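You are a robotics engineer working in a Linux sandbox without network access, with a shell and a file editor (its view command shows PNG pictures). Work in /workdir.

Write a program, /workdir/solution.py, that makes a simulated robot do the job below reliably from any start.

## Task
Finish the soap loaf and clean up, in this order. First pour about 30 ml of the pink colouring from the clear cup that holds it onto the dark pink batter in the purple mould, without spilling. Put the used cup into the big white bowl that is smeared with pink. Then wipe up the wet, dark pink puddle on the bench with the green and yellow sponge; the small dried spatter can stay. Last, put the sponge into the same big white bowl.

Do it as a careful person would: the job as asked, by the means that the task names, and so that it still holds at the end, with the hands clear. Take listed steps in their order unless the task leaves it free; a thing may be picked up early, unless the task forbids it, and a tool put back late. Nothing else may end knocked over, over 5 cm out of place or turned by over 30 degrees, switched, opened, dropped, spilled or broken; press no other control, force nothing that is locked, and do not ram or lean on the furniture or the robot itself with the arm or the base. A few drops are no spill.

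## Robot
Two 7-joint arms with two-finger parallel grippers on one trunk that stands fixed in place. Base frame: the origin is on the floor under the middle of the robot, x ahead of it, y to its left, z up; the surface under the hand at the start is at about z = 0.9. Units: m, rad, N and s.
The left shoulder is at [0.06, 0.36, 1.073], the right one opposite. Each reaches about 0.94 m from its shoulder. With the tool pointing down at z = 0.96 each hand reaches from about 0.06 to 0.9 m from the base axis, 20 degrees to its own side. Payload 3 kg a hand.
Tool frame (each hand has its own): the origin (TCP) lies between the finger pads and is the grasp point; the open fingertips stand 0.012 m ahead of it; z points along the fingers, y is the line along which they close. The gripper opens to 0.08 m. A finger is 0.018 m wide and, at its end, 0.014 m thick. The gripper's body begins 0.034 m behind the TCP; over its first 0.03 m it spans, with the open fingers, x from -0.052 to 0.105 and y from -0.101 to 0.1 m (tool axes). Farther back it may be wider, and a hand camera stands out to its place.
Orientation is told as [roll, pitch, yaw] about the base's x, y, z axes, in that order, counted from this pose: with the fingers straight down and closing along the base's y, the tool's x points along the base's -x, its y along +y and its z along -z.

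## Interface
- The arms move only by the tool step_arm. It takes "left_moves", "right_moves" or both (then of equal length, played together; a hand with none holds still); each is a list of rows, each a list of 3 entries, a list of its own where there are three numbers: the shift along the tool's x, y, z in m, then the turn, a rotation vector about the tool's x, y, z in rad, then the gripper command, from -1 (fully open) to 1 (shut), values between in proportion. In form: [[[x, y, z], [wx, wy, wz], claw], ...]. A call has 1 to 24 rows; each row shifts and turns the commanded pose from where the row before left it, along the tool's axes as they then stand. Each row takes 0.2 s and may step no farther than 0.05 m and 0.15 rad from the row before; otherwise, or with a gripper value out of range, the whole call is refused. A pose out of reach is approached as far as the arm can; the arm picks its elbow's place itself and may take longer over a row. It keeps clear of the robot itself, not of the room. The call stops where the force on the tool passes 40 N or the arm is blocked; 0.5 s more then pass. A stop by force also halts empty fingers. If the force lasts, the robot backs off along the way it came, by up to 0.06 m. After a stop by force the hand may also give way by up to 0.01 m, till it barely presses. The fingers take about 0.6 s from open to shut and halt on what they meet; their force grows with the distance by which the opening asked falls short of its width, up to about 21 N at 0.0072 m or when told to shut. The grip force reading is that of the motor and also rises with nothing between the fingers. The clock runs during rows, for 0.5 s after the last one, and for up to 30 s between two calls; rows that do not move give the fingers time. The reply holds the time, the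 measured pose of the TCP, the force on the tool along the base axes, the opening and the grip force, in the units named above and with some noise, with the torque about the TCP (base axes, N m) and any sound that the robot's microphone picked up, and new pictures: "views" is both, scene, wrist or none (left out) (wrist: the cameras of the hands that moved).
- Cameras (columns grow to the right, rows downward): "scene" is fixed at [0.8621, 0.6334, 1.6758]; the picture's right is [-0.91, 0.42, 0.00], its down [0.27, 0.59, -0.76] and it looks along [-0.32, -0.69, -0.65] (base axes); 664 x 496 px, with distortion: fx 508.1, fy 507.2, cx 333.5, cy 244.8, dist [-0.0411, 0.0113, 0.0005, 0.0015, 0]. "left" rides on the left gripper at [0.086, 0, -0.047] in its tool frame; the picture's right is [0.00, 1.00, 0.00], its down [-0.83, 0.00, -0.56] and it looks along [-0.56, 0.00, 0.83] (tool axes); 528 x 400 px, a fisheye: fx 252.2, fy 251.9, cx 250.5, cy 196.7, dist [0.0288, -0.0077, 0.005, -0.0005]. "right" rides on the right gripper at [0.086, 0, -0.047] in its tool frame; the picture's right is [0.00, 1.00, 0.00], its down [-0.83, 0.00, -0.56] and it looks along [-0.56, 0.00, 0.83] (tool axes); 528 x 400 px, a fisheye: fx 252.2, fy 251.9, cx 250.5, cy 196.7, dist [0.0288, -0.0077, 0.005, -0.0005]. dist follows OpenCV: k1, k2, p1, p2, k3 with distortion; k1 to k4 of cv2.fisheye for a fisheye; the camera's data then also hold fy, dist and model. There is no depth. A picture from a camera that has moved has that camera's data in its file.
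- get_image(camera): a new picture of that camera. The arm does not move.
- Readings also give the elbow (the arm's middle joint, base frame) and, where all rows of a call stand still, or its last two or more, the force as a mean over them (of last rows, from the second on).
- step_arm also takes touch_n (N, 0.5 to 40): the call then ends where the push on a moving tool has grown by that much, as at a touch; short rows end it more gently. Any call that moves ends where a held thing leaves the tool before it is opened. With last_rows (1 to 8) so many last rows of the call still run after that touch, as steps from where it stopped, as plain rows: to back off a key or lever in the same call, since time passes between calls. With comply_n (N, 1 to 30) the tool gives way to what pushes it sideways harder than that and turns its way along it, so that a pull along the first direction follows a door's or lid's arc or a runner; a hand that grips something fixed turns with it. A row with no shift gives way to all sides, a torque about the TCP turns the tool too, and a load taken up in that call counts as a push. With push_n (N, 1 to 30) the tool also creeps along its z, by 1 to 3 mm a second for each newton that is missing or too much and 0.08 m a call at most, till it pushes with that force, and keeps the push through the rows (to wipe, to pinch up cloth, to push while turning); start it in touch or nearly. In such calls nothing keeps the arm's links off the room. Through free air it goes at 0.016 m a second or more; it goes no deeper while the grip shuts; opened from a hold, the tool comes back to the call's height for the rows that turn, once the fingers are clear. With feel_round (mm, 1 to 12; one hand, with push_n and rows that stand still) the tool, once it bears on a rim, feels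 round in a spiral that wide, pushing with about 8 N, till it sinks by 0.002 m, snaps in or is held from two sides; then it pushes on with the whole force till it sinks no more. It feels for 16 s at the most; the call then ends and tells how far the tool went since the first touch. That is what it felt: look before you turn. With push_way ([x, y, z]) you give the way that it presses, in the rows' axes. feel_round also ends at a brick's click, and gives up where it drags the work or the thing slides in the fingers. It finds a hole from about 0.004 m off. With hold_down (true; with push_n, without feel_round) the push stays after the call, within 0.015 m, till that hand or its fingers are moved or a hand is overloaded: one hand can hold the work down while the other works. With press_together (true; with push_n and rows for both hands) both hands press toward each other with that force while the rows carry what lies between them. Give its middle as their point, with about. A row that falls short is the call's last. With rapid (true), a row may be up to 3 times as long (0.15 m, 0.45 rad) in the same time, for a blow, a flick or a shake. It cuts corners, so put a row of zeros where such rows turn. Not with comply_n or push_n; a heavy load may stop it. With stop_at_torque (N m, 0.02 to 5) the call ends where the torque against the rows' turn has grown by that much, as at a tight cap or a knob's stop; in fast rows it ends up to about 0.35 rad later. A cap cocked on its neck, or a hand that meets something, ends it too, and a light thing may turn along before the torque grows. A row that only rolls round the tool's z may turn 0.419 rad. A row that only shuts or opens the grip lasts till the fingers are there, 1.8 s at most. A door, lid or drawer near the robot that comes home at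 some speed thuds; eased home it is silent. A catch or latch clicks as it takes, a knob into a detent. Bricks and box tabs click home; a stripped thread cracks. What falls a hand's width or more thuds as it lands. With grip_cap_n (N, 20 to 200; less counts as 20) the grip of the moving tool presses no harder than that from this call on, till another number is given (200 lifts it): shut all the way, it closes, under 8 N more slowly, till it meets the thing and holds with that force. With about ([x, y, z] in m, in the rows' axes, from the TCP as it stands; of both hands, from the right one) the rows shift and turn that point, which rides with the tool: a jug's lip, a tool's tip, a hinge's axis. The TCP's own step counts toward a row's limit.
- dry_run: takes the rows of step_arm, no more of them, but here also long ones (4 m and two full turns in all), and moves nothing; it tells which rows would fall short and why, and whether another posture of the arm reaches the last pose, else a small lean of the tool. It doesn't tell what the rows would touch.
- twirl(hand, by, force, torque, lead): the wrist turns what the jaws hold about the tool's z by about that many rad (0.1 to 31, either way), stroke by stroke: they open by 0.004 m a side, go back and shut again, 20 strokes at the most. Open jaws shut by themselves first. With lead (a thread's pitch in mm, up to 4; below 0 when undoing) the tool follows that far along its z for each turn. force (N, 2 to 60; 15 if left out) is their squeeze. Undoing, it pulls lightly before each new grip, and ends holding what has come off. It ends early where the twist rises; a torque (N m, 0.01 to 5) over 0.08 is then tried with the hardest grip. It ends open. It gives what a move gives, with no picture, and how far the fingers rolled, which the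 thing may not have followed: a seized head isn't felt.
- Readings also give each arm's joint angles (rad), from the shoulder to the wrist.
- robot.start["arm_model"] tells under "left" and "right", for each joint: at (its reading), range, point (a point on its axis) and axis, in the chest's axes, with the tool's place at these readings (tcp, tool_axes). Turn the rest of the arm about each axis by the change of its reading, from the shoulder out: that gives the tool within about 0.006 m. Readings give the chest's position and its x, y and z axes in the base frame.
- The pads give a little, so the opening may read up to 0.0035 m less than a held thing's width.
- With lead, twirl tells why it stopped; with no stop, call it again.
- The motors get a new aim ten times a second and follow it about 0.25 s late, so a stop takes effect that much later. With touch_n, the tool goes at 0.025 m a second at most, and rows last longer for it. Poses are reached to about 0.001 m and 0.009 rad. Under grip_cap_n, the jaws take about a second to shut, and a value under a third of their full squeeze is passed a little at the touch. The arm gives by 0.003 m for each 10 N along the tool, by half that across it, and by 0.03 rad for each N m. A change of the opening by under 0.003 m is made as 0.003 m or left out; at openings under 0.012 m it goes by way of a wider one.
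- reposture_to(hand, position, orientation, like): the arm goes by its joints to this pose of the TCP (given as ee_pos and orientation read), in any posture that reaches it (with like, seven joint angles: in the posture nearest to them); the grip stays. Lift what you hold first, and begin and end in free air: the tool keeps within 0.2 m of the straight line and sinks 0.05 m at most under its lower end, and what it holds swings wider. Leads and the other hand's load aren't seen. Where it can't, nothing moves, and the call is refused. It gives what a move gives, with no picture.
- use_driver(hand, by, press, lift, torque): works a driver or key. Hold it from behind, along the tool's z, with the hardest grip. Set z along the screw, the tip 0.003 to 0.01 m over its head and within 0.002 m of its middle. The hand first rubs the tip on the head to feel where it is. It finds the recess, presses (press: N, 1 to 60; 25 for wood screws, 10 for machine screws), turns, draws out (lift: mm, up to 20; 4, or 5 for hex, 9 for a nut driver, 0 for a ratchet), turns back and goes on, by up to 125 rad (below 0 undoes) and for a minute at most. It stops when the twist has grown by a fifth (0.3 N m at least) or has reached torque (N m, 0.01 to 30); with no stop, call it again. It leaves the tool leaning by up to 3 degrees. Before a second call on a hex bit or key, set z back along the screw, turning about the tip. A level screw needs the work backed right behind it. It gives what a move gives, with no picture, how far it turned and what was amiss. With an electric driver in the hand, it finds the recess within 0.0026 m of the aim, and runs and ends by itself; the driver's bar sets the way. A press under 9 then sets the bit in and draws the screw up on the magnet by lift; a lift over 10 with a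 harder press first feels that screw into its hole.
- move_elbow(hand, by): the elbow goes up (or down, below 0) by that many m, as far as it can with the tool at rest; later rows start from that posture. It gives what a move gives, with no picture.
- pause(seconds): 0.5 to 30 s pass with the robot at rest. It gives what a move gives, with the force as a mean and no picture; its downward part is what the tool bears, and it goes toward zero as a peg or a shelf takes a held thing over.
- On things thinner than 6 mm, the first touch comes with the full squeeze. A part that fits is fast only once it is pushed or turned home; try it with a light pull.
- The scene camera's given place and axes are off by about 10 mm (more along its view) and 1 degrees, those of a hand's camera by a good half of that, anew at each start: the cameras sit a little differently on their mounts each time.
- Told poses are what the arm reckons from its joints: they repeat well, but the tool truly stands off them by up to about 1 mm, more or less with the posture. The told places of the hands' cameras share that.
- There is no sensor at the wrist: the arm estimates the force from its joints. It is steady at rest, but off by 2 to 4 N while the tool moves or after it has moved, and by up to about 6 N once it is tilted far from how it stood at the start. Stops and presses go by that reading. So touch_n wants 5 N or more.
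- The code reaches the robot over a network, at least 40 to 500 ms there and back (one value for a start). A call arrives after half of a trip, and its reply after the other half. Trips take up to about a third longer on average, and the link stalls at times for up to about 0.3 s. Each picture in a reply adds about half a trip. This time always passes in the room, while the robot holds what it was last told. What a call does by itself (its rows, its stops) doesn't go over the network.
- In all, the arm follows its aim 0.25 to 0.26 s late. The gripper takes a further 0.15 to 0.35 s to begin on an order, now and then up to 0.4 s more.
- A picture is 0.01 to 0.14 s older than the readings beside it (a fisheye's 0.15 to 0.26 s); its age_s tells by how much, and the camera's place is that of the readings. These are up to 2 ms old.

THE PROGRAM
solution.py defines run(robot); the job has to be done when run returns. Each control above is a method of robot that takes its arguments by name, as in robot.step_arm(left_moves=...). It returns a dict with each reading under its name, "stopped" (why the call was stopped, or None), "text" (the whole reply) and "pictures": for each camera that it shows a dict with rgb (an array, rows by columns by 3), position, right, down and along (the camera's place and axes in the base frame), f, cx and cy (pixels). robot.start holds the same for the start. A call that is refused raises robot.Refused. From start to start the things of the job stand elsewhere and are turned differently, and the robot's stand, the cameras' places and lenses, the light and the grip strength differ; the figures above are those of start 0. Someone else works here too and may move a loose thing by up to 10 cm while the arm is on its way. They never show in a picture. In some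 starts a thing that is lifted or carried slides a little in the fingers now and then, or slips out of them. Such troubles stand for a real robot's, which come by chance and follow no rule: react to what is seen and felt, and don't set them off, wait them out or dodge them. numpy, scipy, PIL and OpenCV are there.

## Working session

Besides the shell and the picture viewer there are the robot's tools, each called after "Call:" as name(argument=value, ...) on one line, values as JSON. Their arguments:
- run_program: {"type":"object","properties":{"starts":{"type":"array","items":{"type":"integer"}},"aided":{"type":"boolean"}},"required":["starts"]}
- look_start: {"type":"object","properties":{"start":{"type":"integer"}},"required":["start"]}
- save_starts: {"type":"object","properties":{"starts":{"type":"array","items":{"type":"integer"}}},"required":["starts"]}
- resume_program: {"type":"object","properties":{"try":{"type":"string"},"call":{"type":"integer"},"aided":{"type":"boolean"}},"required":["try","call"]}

Start 0 reads:
t: 0.0
left_ee_pos: [0.467, 0.1314, 1.322]
left_orientation: [0.0, 0.0, 0.0]
left_force: [0.0, 0.0, 0.0]
left_ft_torque: [0.0, 0.0, 0.0]
left_finger_gap: 0.08
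left_gripper_force: 0.0
left_joint angles: [0.342, -0.234, 0.141, 1.677, 0.033, 1.696, 0.483]
left_elbow: [0.062, 0.3469, 1.399]
right_ee_pos: [0.6249, -0.3047, 1.2884]
right_orientation: [0.0, 0.0, 0.002]
right_force: [0.0, 0.0, 0.0]
right_ft_torque: [0.0, 0.0, 0.0]
right_finger_gap: 0.08
right_gripper_force: 0.1
right_joint angles: [0.099, 0.066, -0.002, 1.424, 0.0, 1.651, 0.096]
right_elbow: [0.1629, -0.35, 1.3829]
chest position: [-0.0, -0.0002, 1.073]
chest axes: [[1.0, 0.0, 0.0], [0.0, 1.0, 0.0], [0.0, 0.0, 1.0]]
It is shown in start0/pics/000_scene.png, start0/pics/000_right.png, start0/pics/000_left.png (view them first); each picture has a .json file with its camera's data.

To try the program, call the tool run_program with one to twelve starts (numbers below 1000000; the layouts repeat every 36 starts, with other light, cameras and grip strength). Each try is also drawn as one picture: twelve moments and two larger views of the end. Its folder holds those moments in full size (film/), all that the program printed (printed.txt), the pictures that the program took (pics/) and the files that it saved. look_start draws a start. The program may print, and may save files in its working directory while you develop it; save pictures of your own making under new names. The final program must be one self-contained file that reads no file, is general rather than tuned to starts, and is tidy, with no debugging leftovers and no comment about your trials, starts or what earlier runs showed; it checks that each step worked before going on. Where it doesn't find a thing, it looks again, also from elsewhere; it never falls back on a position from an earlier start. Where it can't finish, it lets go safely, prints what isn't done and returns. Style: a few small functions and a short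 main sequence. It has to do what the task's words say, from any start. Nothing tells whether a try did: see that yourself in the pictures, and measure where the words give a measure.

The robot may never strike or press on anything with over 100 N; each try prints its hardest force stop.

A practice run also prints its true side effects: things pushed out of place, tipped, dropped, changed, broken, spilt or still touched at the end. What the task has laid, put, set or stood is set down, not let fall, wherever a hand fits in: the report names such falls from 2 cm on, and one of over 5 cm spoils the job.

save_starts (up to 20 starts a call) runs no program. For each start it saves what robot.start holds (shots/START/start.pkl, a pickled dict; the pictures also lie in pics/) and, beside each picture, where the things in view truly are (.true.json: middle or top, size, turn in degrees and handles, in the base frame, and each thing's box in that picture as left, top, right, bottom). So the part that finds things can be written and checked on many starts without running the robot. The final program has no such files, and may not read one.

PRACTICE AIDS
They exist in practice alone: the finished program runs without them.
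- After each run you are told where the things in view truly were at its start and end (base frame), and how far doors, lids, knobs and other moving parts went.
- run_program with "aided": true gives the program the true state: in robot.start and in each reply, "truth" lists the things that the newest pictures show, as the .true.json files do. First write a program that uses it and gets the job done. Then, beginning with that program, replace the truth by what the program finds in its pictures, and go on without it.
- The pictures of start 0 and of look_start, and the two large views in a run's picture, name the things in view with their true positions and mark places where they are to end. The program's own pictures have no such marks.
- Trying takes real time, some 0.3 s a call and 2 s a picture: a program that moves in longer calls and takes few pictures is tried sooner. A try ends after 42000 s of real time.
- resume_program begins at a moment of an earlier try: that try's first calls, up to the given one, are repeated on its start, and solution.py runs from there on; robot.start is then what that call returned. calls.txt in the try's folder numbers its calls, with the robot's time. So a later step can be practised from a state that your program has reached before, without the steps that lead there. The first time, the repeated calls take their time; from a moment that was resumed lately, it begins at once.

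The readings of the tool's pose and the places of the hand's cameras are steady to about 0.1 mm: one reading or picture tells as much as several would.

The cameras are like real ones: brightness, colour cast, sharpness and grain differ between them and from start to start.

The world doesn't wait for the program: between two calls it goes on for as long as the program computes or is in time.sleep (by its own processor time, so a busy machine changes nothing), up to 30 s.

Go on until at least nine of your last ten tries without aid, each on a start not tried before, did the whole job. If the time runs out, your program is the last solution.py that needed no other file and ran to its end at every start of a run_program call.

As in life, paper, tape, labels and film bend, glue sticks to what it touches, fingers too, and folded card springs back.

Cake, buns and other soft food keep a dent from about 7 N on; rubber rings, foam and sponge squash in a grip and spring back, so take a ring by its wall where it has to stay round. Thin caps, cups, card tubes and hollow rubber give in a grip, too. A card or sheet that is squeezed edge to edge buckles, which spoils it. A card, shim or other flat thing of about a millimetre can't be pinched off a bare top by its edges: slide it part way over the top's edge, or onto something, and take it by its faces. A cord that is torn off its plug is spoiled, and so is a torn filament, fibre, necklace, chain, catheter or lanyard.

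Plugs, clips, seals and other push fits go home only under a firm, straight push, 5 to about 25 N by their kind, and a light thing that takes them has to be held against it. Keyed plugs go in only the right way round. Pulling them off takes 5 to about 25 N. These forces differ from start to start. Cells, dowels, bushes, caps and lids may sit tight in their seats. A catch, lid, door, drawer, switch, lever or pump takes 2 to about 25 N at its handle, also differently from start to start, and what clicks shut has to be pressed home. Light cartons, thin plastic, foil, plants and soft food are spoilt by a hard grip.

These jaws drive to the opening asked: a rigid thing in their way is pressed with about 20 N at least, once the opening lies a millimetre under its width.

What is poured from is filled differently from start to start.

```bash
cd /workdir && ls -laR . | head -50 && cat start0/pics/*.json && nproc && python3 -c "import cv2, scipy, numpy; print(cv2.__version__, scipy.__version__, numpy.__version__)"
```

```text
.:
total 16
drwxr-xr-x  4 agent agent 4096 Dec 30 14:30 .
drwxr-xr-x 22 root  root  4096 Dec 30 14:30 ..
drwxr-xr-x  2 agent agent 4096 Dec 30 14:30 pics
drwxr-xr-x  3 agent agent 4096 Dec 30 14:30 start0

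./pics:
total 8
drwxr-xr-x 2 agent agent 4096 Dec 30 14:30 .
drwxr-xr-x 4 agent agent 4096 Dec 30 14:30 ..

./start0:
total 12
drwxr-xr-x 3 agent agent 4096 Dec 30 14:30 .
drwxr-xr-x 4 agent agent 4096 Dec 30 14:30 ..
drwxr-xr-x 2 agent agent 4096 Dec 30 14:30 pics

./start0/pics:
total 1200
drwxr-xr-x 2 agent agent   4096 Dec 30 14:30 .
drwxr-xr-x 3 agent agent   4096 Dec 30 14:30 ..
-rw-r--r-- 1 agent agent    271 Jan  1  1970 000_left.json
-rw-r--r-- 1 agent agent 324334 Jan  1  1970 000_left.png
-rw-r--r-- 1 agent agent    270 Jan  1  1970 000_right.json
-rw-r--r-- 1 agent agent 380405 Jan  1  1970 000_right.png
-rw-r--r-- 1 agent agent    276 Jan  1  1970 000_scene.json
-rw-r--r-- 1 agent agent 498613 Jan  1  1970 000_scene.png
{"position": [0.3812, 0.1308, 1.3691], "right": [-0.002, 1.0, -0.0012], "down": [0.8274, 0.0023, 0.5616], "along": [0.5616, 0.0001, -0.8274], "f": 252.2, "cx": 250.5, "cy": 196.7, "fy": 251.9, "dist": [0.0288, -0.0077, 0.005, -0.0005], "model": "fisheye", "age_s": 0.238}{"position": [0.5404, -0.304, 1.3361], "right": [-0.0024, 1.0, -0.0009], "down": [0.8278, 0.0025, 0.561], "along": [0.561, 0.0006, -0.8278], "f": 252.2, "cx": 250.5, "cy": 196.7, "fy": 251.9, "dist": [0.0288, -0.0077, 0.005, -0.0005], "model": "fisheye", "age_s": 0.204}{"position": [0.8621, 0.6334, 1.6758], "right": [-0.9069, 0.4213, 0.0], "down": [0.2733, 0.5885, -0.7609], "along": [-0.3205, -0.6901, -0.6489], "f": 508.1, "cx": 333.5, "cy": 244.8, "fy": 507.2, "dist": [-0.0411, 0.0113, 0.0005, 0.0015, 0], "model": "radial", "age_s": 0.032}2
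4.12.0 1.16.1 2.3.5
```

View /workdir/start0/pics/000_scene.png

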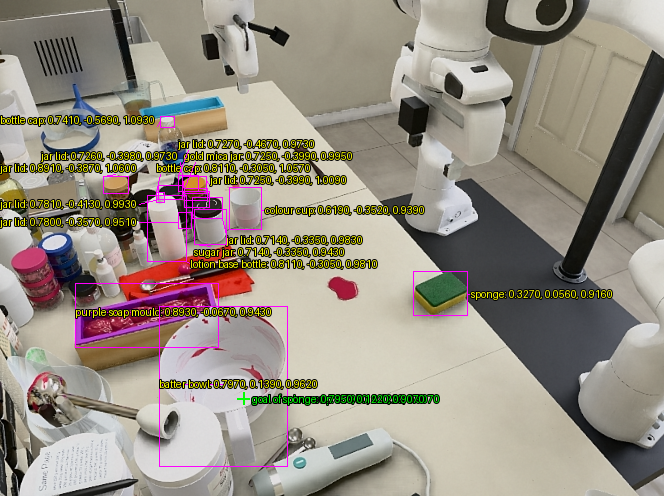

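View /workdir/start0/pics/000_right.png

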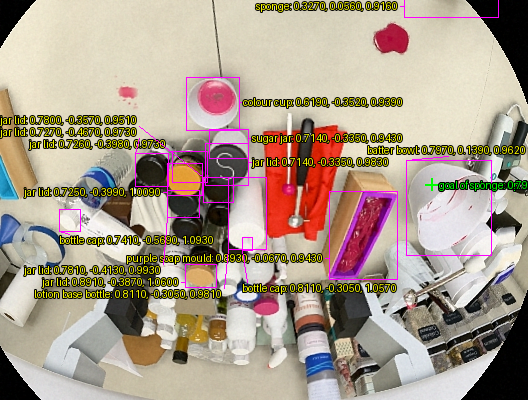

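View /workdir/start0/pics/000_left.png

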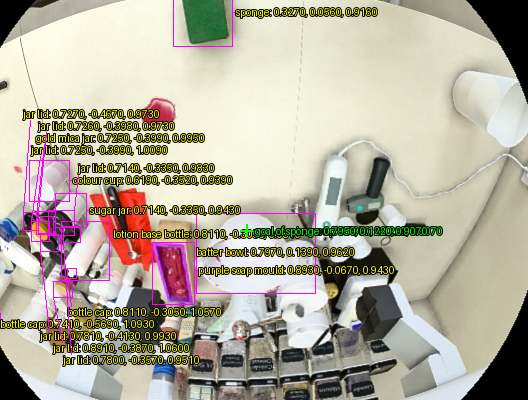

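Call:
save_starts(starts=[0,1,2,3,4,5,6,7,8,9,10,11,12,13,14,15,16,17,18,19])

```text
shots/0: start.pkl, pics/000_scene.true.json, pics/000_right.true.json, pics/000_left.true.json
shots/1: start.pkl, pics/000_scene.true.json, pics/000_right.true.json, pics/000_left.true.json
shots/2: start.pkl, pics/000_scene.true.json, pics/000_right.true.json, pics/000_left.true.json
shots/3: start.pkl, pics/000_scene.true.json, pics/000_right.true.json, pics/000_left.true.json
shots/4: start.pkl, pics/000_scene.true.json, pics/000_right.true.json, pics/000_left.true.json
shots/5: start.pkl, pics/000_scene.true.json, pics/000_right.true.json, pics/000_left.true.json
shots/6: start.pkl, pics/000_scene.true.json, pics/000_right.true.json, pics/000_left.true.json
shots/7: start.pkl, pics/000_scene.true.json, pics/000_right.true.json, pics/000_left.true.json
shots/8: start.pkl, pics/000_scene.true.json, pics/000_right.true.json, pics/000_left.true.json
shots/9: start.pkl, pics/000_scene.true.json, pics/000_right.true.json, pics/000_left.true.json
shots/10: start.pkl, pics/000_scene.true.json, pics/000_right.true.json, pics/000_left.true.json
shots/11: start.pkl, pics/000_scene.true.json, pics/000_right.true.json, pics/000_left.true.json
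shots/12: start.pkl, pics/000_scene.true.json, pics/000_right.true.json, pics/000_left.true.json
shots/13: start.pkl, pics/000_scene.true.json, pics/000_right.true.json, pics/000_left.true.json
shots/14: start.pkl, pics/000_scene.true.json, pics/000_right.true.json, pics/000_left.true.json
shots/15: start.pkl, pics/000_scene.true.json, pics/000_right.true.json, pics/000_left.true.json
shots/16: start.pkl, pics/000_scene.true.json, pics/000_right.true.json, pics/000_left.true.json
shots/17: start.pkl, pics/000_scene.true.json, pics/000_right.true.json, pics/000_left.true.json
shots/18: start.pkl, pics/000_scene.true.json, pics/000_right.true.json, pics/000_left.true.json
shots/19: start.pkl, pics/000_scene.true.json, pics/000_right.true.json, pics/000_left.true.json
```

```bash
cd /workdir && ls -R shots/0; for c in scene right left; do cat shots/0/pics/000_$c.true.json; echo; echo; done; python3 -c "
import pickle
s=pickle.load(open('shots/0/start.pkl','rb'))
for k,v in s.items():
    if k=='pictures':
        for c,p in v.items(): print(c,{a:(b if a!='rgb' else b.shape) for a,b in p.items()})
    else: print(k,v)
"
```

```text
shots/0:
pics
start.pkl

shots/0/pics:
000_left.json
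000_left.png
000_left.true.json
000_right.json
000_right.png
000_right.true.json
000_scene.json
000_scene.png
000_scene.true.json
{"time_s": 0.0, "things": [{"name": "colour cup", "centre": [0.619, -0.352, 0.939], "size": [0.075, 0.073, 0.078], "yaw": -110.0, "tilt": 0, "foot_top_z": [0.9, 0.978], "box": [229, 187, 261, 229]}, {"name": "purple soap mould", "centre": [0.893, -0.067, 0.943], "size": [0.077, 0.246, 0.073], "yaw": -94.0, "tilt": 0, "foot_top_z": [0.907, 0.98], "box": [75, 283, 218, 347]}, {"name": "batter bowl", "centre": [0.797, 0.139, 0.962], "size": [0.263, 0.191, 0.125], "yaw": -96.0, "tilt": 0, "foot_top_z": [0.9, 1.025], "box": [159, 306, 287, 466]}, {"name": "sponge", "centre": [0.327, 0.056, 0.916], "corners": [[0.375, 0.032, 0.903], [0.368, 0.091, 0.903], [0.279, 0.081, 0.917], [0.286, 0.021, 0.903]], "top_z": 0.932, "box": [413, 271, 467, 315]}, {"name": "bottle cap", "centre": [0.811, -0.305, 1.057], "size": [0.015, 0.015, 0.016], "yaw": 0.0, "tilt": 0, "foot_top_z": [1.049, 1.065], "box": [156, 192, 164, 202]}, {"name": "jar lid", "centre": [0.725, -0.399, 1.009], "size": [0.053, 0.053, 0.01], "yaw": -90.0, "tilt": 0, "foot_top_z": [1.004, 1.014], "box": [182, 176, 206, 193]}, {"name": "jar lid", "centre": [0.714, -0.335, 0.983], "size": [0.067, 0.067, 0.014], "yaw": -90.0, "tilt": 0, "foot_top_z": [0.976, 0.99], "box": [192, 197, 222, 218]}, {"name": "gold mica jar", "centre": [0.725, -0.399, 0.995], "size": [0.052, 0.052, 0.03], "yaw": -90.0, "tilt": 0, "foot_top_z": [0.98, 1.01], "box": [184, 188, 207, 200]}, {"name": "jar lid", "centre": [0.726, -0.398, 0.973], "size": [0.058, 0.058, 0.014], "yaw": 80.0, "tilt": 0, "foot_top_z": [0.966, 0.98], "box": [184, 191, 209, 207]}, {"name": "bottle cap", "centre": [0.741, -0.569, 1.093], "size": [0.03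, 0.03, 0.014], "yaw": -60.0, "tilt": 0, "foot_top_z": [1.086, 1.1], "box": [160, 116, 174, 127]}, {"name": "jar lid", "centre": [0.781, -0.413, 0.993], "size": [0.054, 0.054, 0.014], "yaw": -88.0, "tilt": 0, "foot_top_z": [0.986, 1.0], "box": [158, 185, 182, 199]}, {"name": "jar lid", "centre": [0.891, -0.387, 1.06], "size": [0.051, 0.051, 0.01], "yaw": -90.0, "tilt": 0, "foot_top_z": [1.055, 1.065], "box": [103, 176, 128, 193]}, {"name": "sugar jar", "centre": [0.714, -0.335, 0.943], "size": [0.066, 0.066, 0.086], "yaw": -90.0, "tilt": 0, "foot_top_z": [0.9, 0.986], "box": [194, 209, 226, 244]}, {"name": "jar lid", "centre": [0.727, -0.467, 0.973], "size": [0.057, 0.057, 0.014], "yaw": -125.0, "tilt": 0, "foot_top_z": [0.966, 0.98], "box": [178, 175, 198, 191]}, {"name": "lotion base bottle", "centre": [0.811, -0.305, 0.981], "size": [0.059, 0.059, 0.162], "yaw": 0.0, "tilt": 0, "foot_top_z": [0.9, 1.061], "box": [147, 195, 186, 261]}, {"name": "jar lid", "centre": [0.78, -0.357, 0.951], "size": [0.054, 0.054, 0.014], "yaw": -162.0, "tilt": 0, "foot_top_z": [0.944, 0.958], "box": [178, 212, 191, 228]}]}

{"time_s": 0.0, "things": [{"name": "colour cup", "centre": [0.619, -0.352, 0.939], "size": [0.075, 0.073, 0.078], "yaw": -110.0, "tilt": 0, "foot_top_z": [0.9, 0.978], "box": [186, 77, 239, 130]}, {"name": "purple soap mould", "centre": [0.893, -0.067, 0.943], "size": [0.077, 0.246, 0.073], "yaw": -94.0, "tilt": 0, "foot_top_z": [0.907, 0.98], "box": [329, 191, 397, 279]}, {"name": "batter bowl", "centre": [0.797, 0.139, 0.962], "size": [0.263, 0.191, 0.125], "yaw": -96.0, "tilt": 0, "foot_top_z": [0.9, 1.025], "box": [406, 160, 491, 255]}, {"name": "sponge", "centre": [0.327, 0.056, 0.916], "corners": [[0.375, 0.032, 0.903], [0.368, 0.091, 0.903], [0.279, 0.081, 0.917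], [0.286, 0.021, 0.903]], "top_z": 0.932, "box": [404, -72, 498, 17]}, {"name": "bottle cap", "centre": [0.811, -0.305, 1.057], "size": [0.015, 0.015, 0.016], "yaw": 0.0, "tilt": 0, "foot_top_z": [1.049, 1.065], "box": [242, 237, 252, 250]}, {"name": "jar lid", "centre": [0.725, -0.399, 1.009], "size": [0.053, 0.053, 0.01], "yaw": -90.0, "tilt": 0, "foot_top_z": [1.004, 1.014], "box": [167, 163, 202, 195]}, {"name": "jar lid", "centre": [0.714, -0.335, 0.983], "size": [0.067, 0.067, 0.014], "yaw": -90.0, "tilt": 0, "foot_top_z": [0.976, 0.99], "box": [205, 143, 248, 185]}, {"name": "gold mica jar", "centre": [0.725, -0.399, 0.995], "size": [0.052, 0.052, 0.03], "yaw": -90.0, "tilt": 0, "foot_top_z": [0.98, 1.01]}, {"name": "jar lid", "centre": [0.726, -0.398, 0.973], "size": [0.058, 0.058, 0.014], "yaw": 80.0, "tilt": 0, "foot_top_z": [0.966, 0.98], "box": [172, 151, 207, 182]}, {"name": "bottle cap", "centre": [0.741, -0.569, 1.093], "size": [0.03, 0.03, 0.014], "yaw": -60.0, "tilt": 0, "foot_top_z": [1.086, 1.1], "box": [59, 209, 80, 231]}, {"name": "jar lid", "centre": [0.781, -0.413, 0.993], "size": [0.054, 0.054, 0.014], "yaw": -88.0, "tilt": 0, "foot_top_z": [0.986, 1.0], "box": [167, 190, 199, 217]}, {"name": "jar lid", "centre": [0.891, -0.387, 1.06], "size": [0.051, 0.051, 0.01], "yaw": -90.0, "tilt": 0, "foot_top_z": [1.055, 1.065], "box": [185, 264, 216, 287]}, {"name": "sugar jar", "centre": [0.714, -0.335, 0.943], "size": [0.066, 0.066, 0.086], "yaw": -90.0, "tilt": 0, "foot_top_z": [0.9, 0.986], "box": [209, 129, 248, 158]}, {"name": "jar lid", "centre": [0.727, -0.467, 0.973], "size": [0.057, 0.057, 0.014], "yaw": -125.0, "tilt": 0, "foot_top_z": [0.966, 0.98], "box": [135, 153, 168, 186]}, {"name": "lotion base bottle", "centre": [0.811, -0.305, 0.981],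 "size": [0.059, 0.059, 0.162], "yaw": 0.0, "tilt": 0, "foot_top_z": [0.9, 1.061], "box": [228, 177, 266, 249]}, {"name": "jar lid", "centre": [0.78, -0.357, 0.951], "size": [0.054, 0.054, 0.014], "yaw": -162.0, "tilt": 0, "foot_top_z": [0.944, 0.958], "box": [203, 177, 233, 202]}]}

{"time_s": 0.0, "things": [{"name": "colour cup", "centre": [0.619, -0.352, 0.939], "size": [0.075, 0.073, 0.078], "yaw": -110.0, "tilt": 0, "foot_top_z": [0.9, 0.978], "box": [29, 160, 69, 201]}, {"name": "purple soap mould", "centre": [0.893, -0.067, 0.943], "size": [0.077, 0.246, 0.073], "yaw": -94.0, "tilt": 0, "foot_top_z": [0.907, 0.98], "box": [152, 242, 194, 304]}, {"name": "batter bowl", "centre": [0.797, 0.139, 0.962], "size": [0.263, 0.191, 0.125], "yaw": -96.0, "tilt": 0, "foot_top_z": [0.9, 1.025], "box": [196, 213, 315, 293]}, {"name": "sponge", "centre": [0.327, 0.056, 0.916], "corners": [[0.375, 0.032, 0.903], [0.368, 0.091, 0.903], [0.279, 0.081, 0.917], [0.286, 0.021, 0.903]], "top_z": 0.932, "box": [173, -17, 232, 46]}, {"name": "bottle cap", "centre": [0.811, -0.305, 1.057], "size": [0.015, 0.015, 0.016], "yaw": 0.0, "tilt": 0, "foot_top_z": [1.049, 1.065], "box": [67, 268, 76, 278]}, {"name": "jar lid", "centre": [0.725, -0.399, 1.009], "size": [0.053, 0.053, 0.01], "yaw": -90.0, "tilt": 0, "foot_top_z": [1.004, 1.014], "box": [31, 221, 49, 241]}, {"name": "jar lid", "centre": [0.714, -0.335, 0.983], "size": [0.067, 0.067, 0.014], "yaw": -90.0, "tilt": 0, "foot_top_z": [0.976, 0.99], "box": [48, 210, 74, 235]}, {"name": "gold mica jar", "centre": [0.725, -0.399, 0.995], "size": [0.052, 0.052, 0.03], "yaw": -90.0, "tilt": 0, "foot_top_z": [0.98, 1.01], "box": [36, 216, 53, 234]}, {"name": "jar lid", "centre": [0.726, -0.398, 0.973], "size": [0.058, 0.058, 0.014], "yaw": 80.0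, "tilt": 0, "foot_top_z": [0.966, 0.98], "box": [38, 211, 55, 233]}, {"name": "bottle cap", "centre": [0.741, -0.569, 1.093], "size": [0.03, 0.03, 0.014], "yaw": -60.0, "tilt": 0, "foot_top_z": [1.086, 1.1], "box": [-17, 245, -5, 259]}, {"name": "jar lid", "centre": [0.781, -0.413, 0.993], "size": [0.054, 0.054, 0.014], "yaw": -88.0, "tilt": 0, "foot_top_z": [0.986, 1.0], "box": [40, 234, 58, 251]}, {"name": "jar lid", "centre": [0.891, -0.387, 1.06], "size": [0.051, 0.051, 0.01], "yaw": -90.0, "tilt": 0, "foot_top_z": [1.055, 1.065], "box": [53, 281, 72, 297]}, {"name": "sugar jar", "centre": [0.714, -0.335, 0.943], "size": [0.066, 0.066, 0.086], "yaw": -90.0, "tilt": 0, "foot_top_z": [0.9, 0.986], "box": [55, 193, 86, 227]}, {"name": "jar lid", "centre": [0.727, -0.467, 0.973], "size": [0.057, 0.057, 0.014], "yaw": -125.0, "tilt": 0, "foot_top_z": [0.966, 0.98], "box": [23, 212, 38, 230]}, {"name": "lotion base bottle", "centre": [0.811, -0.305, 0.981], "size": [0.059, 0.059, 0.162], "yaw": 0.0, "tilt": 0, "foot_top_z": [0.9, 1.061], "box": [61, 221, 109, 280]}, {"name": "jar lid", "centre": [0.78, -0.357, 0.951], "size": [0.054, 0.054, 0.014], "yaw": -162.0, "tilt": 0, "foot_top_z": [0.944, 0.958], "box": [63, 226, 80, 242]}]}

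stopped None
text t: 0.0
left_ee_pos: [0.467, 0.1314, 1.322]
left_orientation: [0.0, 0.0, 0.0]
left_force: [0.0, 0.0, 0.0]
left_ft_torque: [0.0, 0.0, 0.0]
left_finger_gap: 0.08
left_gripper_force: 0.0
left_joint angles: [0.342, -0.234, 0.141, 1.677, 0.033, 1.696, 0.483]
left_elbow: [0.062, 0.3469, 1.399]
right_ee_pos: [0.6249, -0.3047, 1.2884]
right_orientation: [0.0, 0.0, 0.002]
right_force: [0.0, 0.0, 0.0]
right_ft_torque: [0.0, 0.0, 0.0]
right_finger_gap: 0.08
right_gripper_force: 0.1
right_joint angles: [0.099, 0.066, -0.002, 1.424, 0.0, 1.651, 0.096]
right_elbow: [0.1629, -0.35, 1.3829]
chest position: [-0.0, -0.0002, 1.073]
chest axes: [[1.0, 0.0, 0.0], [0.0, 1.0, 0.0], [0.0, 0.0, 1.0]]
t 0.0
left_ee_pos [0.467, 0.1314, 1.322]
left_orientation [0.0, 0.0, 0.0]
left_force [0.0, 0.0, 0.0]
left_ft_torque [0.0, 0.0, 0.0]
left_finger_gap 0.08
left_gripper_force 0.0
left_joint angles [0.342, -0.234, 0.141, 1.677, 0.033, 1.696, 0.483]
left_elbow [0.062, 0.3469, 1.399]
right_ee_pos [0.6249, -0.3047, 1.2884]
right_orientation [0.0, 0.0, 0.002]
right_force [0.0, 0.0, 0.0]
right_ft_torque [0.0, 0.0, 0.0]
right_finger_gap 0.08
right_gripper_force 0.1
right_joint angles [0.099, 0.066, -0.002, 1.424, 0.0, 1.651, 0.096]
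right_elbow [0.1629, -0.35, 1.3829]
chest position [-0.0, -0.0002, 1.073]
chest axes [[1.0, 0.0, 0.0], [0.0, 1.0, 0.0], [0.0, 0.0, 1.0]]
scene {'position': array([0.8621, 0.6334, 1.6758]), 'right': array([-0.9069,  0.4213,  0.    ]), 'down': array([ 0.2733,  0.5885, -0.7609]), 'along': array([-0.3205, -0.6901, -0.6489]), 'f': 508.1, 'cx': 333.5, 'cy': 244.8, 'fy': 507.2, 'dist': array([-0.0411,  0.0113,  0.0005,  0.0015,  0.    ]), 'model': 'radial', 'age_s': 0.032, 'rgb': (496, 664, 3)}
right {'position': array([ 0.5404, -0.304 ,  1.3361]), 'right': array([-2.4e-03,  1.0e+00, -9.0e-04]), 'down': array([0.8278, 0.0025, 0.561 ]), 'along': array([ 5.610e-01,  6.000e-04, -8.278e-01]), 'f': 252.2, 'cx': 250.5, 'cy': 196.7, 'fy': 251.9, 'dist': array([ 0.0288, -0.0077,  0.005 , -0.0005]), 'model': 'fisheye', 'age_s': 0.204, 'rgb': (400, 528, 3)}
left {'position': array([0.3812, 0.1308, 1.3691]), 'right': array([-0.002 ,  1.    , -0.0012]), 'down': array([0.8274, 0.0023, 0.5616]), 'along': array([ 5.616e-01,  1.000e-04, -8.274e-01]), 'f': 252.2, 'cx': 250.5, 'cy': 196.7, 'fy': 251.9, 'dist': array([ 0.0288, -0.0077,  0.005 , -0.0005]), 'model': 'fisheye', 'age_s': 0.238, 'rgb': (400, 528, 3)}
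arm_model {'left': {'at': [0.34208, -0.23335, 0.14102, 1.67674, 0.03264, 1.69559, 0.48363], 'range': [[-2.86234, 2.86234], [-1.72788, 1.72788], [-2.86234, 2.86234], [0.10472, 3.03687], [-2.86234, 2.86234], [-0.57596, 3.12414], [-3.64774, 2.07694]], 'point': [[0.06, 0.36, 0.0], [0.06, 0.36, 0.0], [-0.0089, 0.3845, 0.3074], [0.0621, 0.3469, 0.3263], [0.3891, 0.1723, 0.4561], [0.3891, 0.1723, 0.4561], [0.4671, 0.1314, 0.3491]], 'axis': [[0.0, 0.0, -1.0], [0.3355, 0.942, 0.0], [0.2179, -0.0776, -0.9729], [0.4609, 0.8869, 0.0325], [-0.8785, 0.4611, -0.1248], [0.4648, 0.8854, 0.0001], [-0.0003, 0.0001, 1.0]], 'slides': [False, False, False, False, False, False, False], 'tcp': [0.4671, 0.1313, 0.2491], 'tool_axes': [[-1.0, -0.0003, -0.0003], [-0.0003, 1.0, -0.0001], [0.0003, -0.0001, -1.0]]}, 'right': {'at': [0.09966, 0.06667, -0.00227, 1.42471, 0.00035, 1.65038, 0.09634], 'range': [[-2.86234, 2.86234], [-1.72788, 1.72788], [-2.86234, 2.86234], [0.10472, 3.03687], [-2.86234, 2.86234], [-0.57596, 3.12414], [-3.64774, 2.07694]], 'point': [[0.06, -0.36, 0.0], [0.06, -0.36, 0.0], [0.0809, -0.3579, 0.3153], [0.1629, -0.3499, 0.3098], [0.5373, -0.3133, 0.4225], [0.5373, -0.3133, 0.4225], [0.6249, -0.3048, 0.3155]], 'axis': [[0.0, 0.0, 1.0], [-0.0994, 0.995, 0.0], [0.0662, 0.0066, 0.9978], [-0.0971, 0.9953, -0.0002], [0.9921, 0.0968, 0.0793], [-0.0972, 0.9953, 0.0001], [-0.0002, 0.0001, -1.0]], 'slides': [False, False, False, False, False, False, False], 'tcp': [0.6249, -0.3048, 0.2155], 'tool_axes': [[-1.0, -0.0009, 0.0002], [-0.0009, 1.0, 0.0001], [-0.0002, 0.0001, -1.0]]}}
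```

Call:
save_starts(starts=[20,21,22,23,24,25,26,27,28,29,30,31,32,33,34,35])

```text
shots/20: start.pkl, pics/000_scene.true.json, pics/000_right.true.json, pics/000_left.true.json
shots/21: start.pkl, pics/000_scene.true.json, pics/000_right.true.json, pics/000_left.true.json
shots/22: start.pkl, pics/000_scene.true.json, pics/000_right.true.json, pics/000_left.true.json
shots/23: start.pkl, pics/000_scene.true.json, pics/000_right.true.json, pics/000_left.true.json
shots/24: start.pkl, pics/000_scene.true.json, pics/000_right.true.json, pics/000_left.true.json
shots/25: start.pkl, pics/000_scene.true.json, pics/000_right.true.json, pics/000_left.true.json
shots/26: start.pkl, pics/000_scene.true.json, pics/000_right.true.json, pics/000_left.true.json
shots/27: start.pkl, pics/000_scene.true.json, pics/000_right.true.json, pics/000_left.true.json
shots/28: start.pkl, pics/000_scene.true.json, pics/000_right.true.json, pics/000_left.true.json
shots/29: start.pkl, pics/000_scene.true.json, pics/000_right.true.json, pics/000_left.true.json
shots/30: start.pkl, pics/000_scene.true.json, pics/000_right.true.json, pics/000_left.true.json
shots/31: start.pkl, pics/000_scene.true.json, pics/000_right.true.json, pics/000_left.true.json
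shots/32: start.pkl, pics/000_scene.true.json, pics/000_right.true.json, pics/000_left.true.json
shots/33: start.pkl, pics/000_scene.true.json, pics/000_right.true.json, pics/000_left.true.json
shots/34: start.pkl, pics/000_scene.true.json, pics/000_right.true.json, pics/000_left.true.json
shots/35: start.pkl, pics/000_scene.true.json, pics/000_right.true.json, pics/000_left.true.json
```

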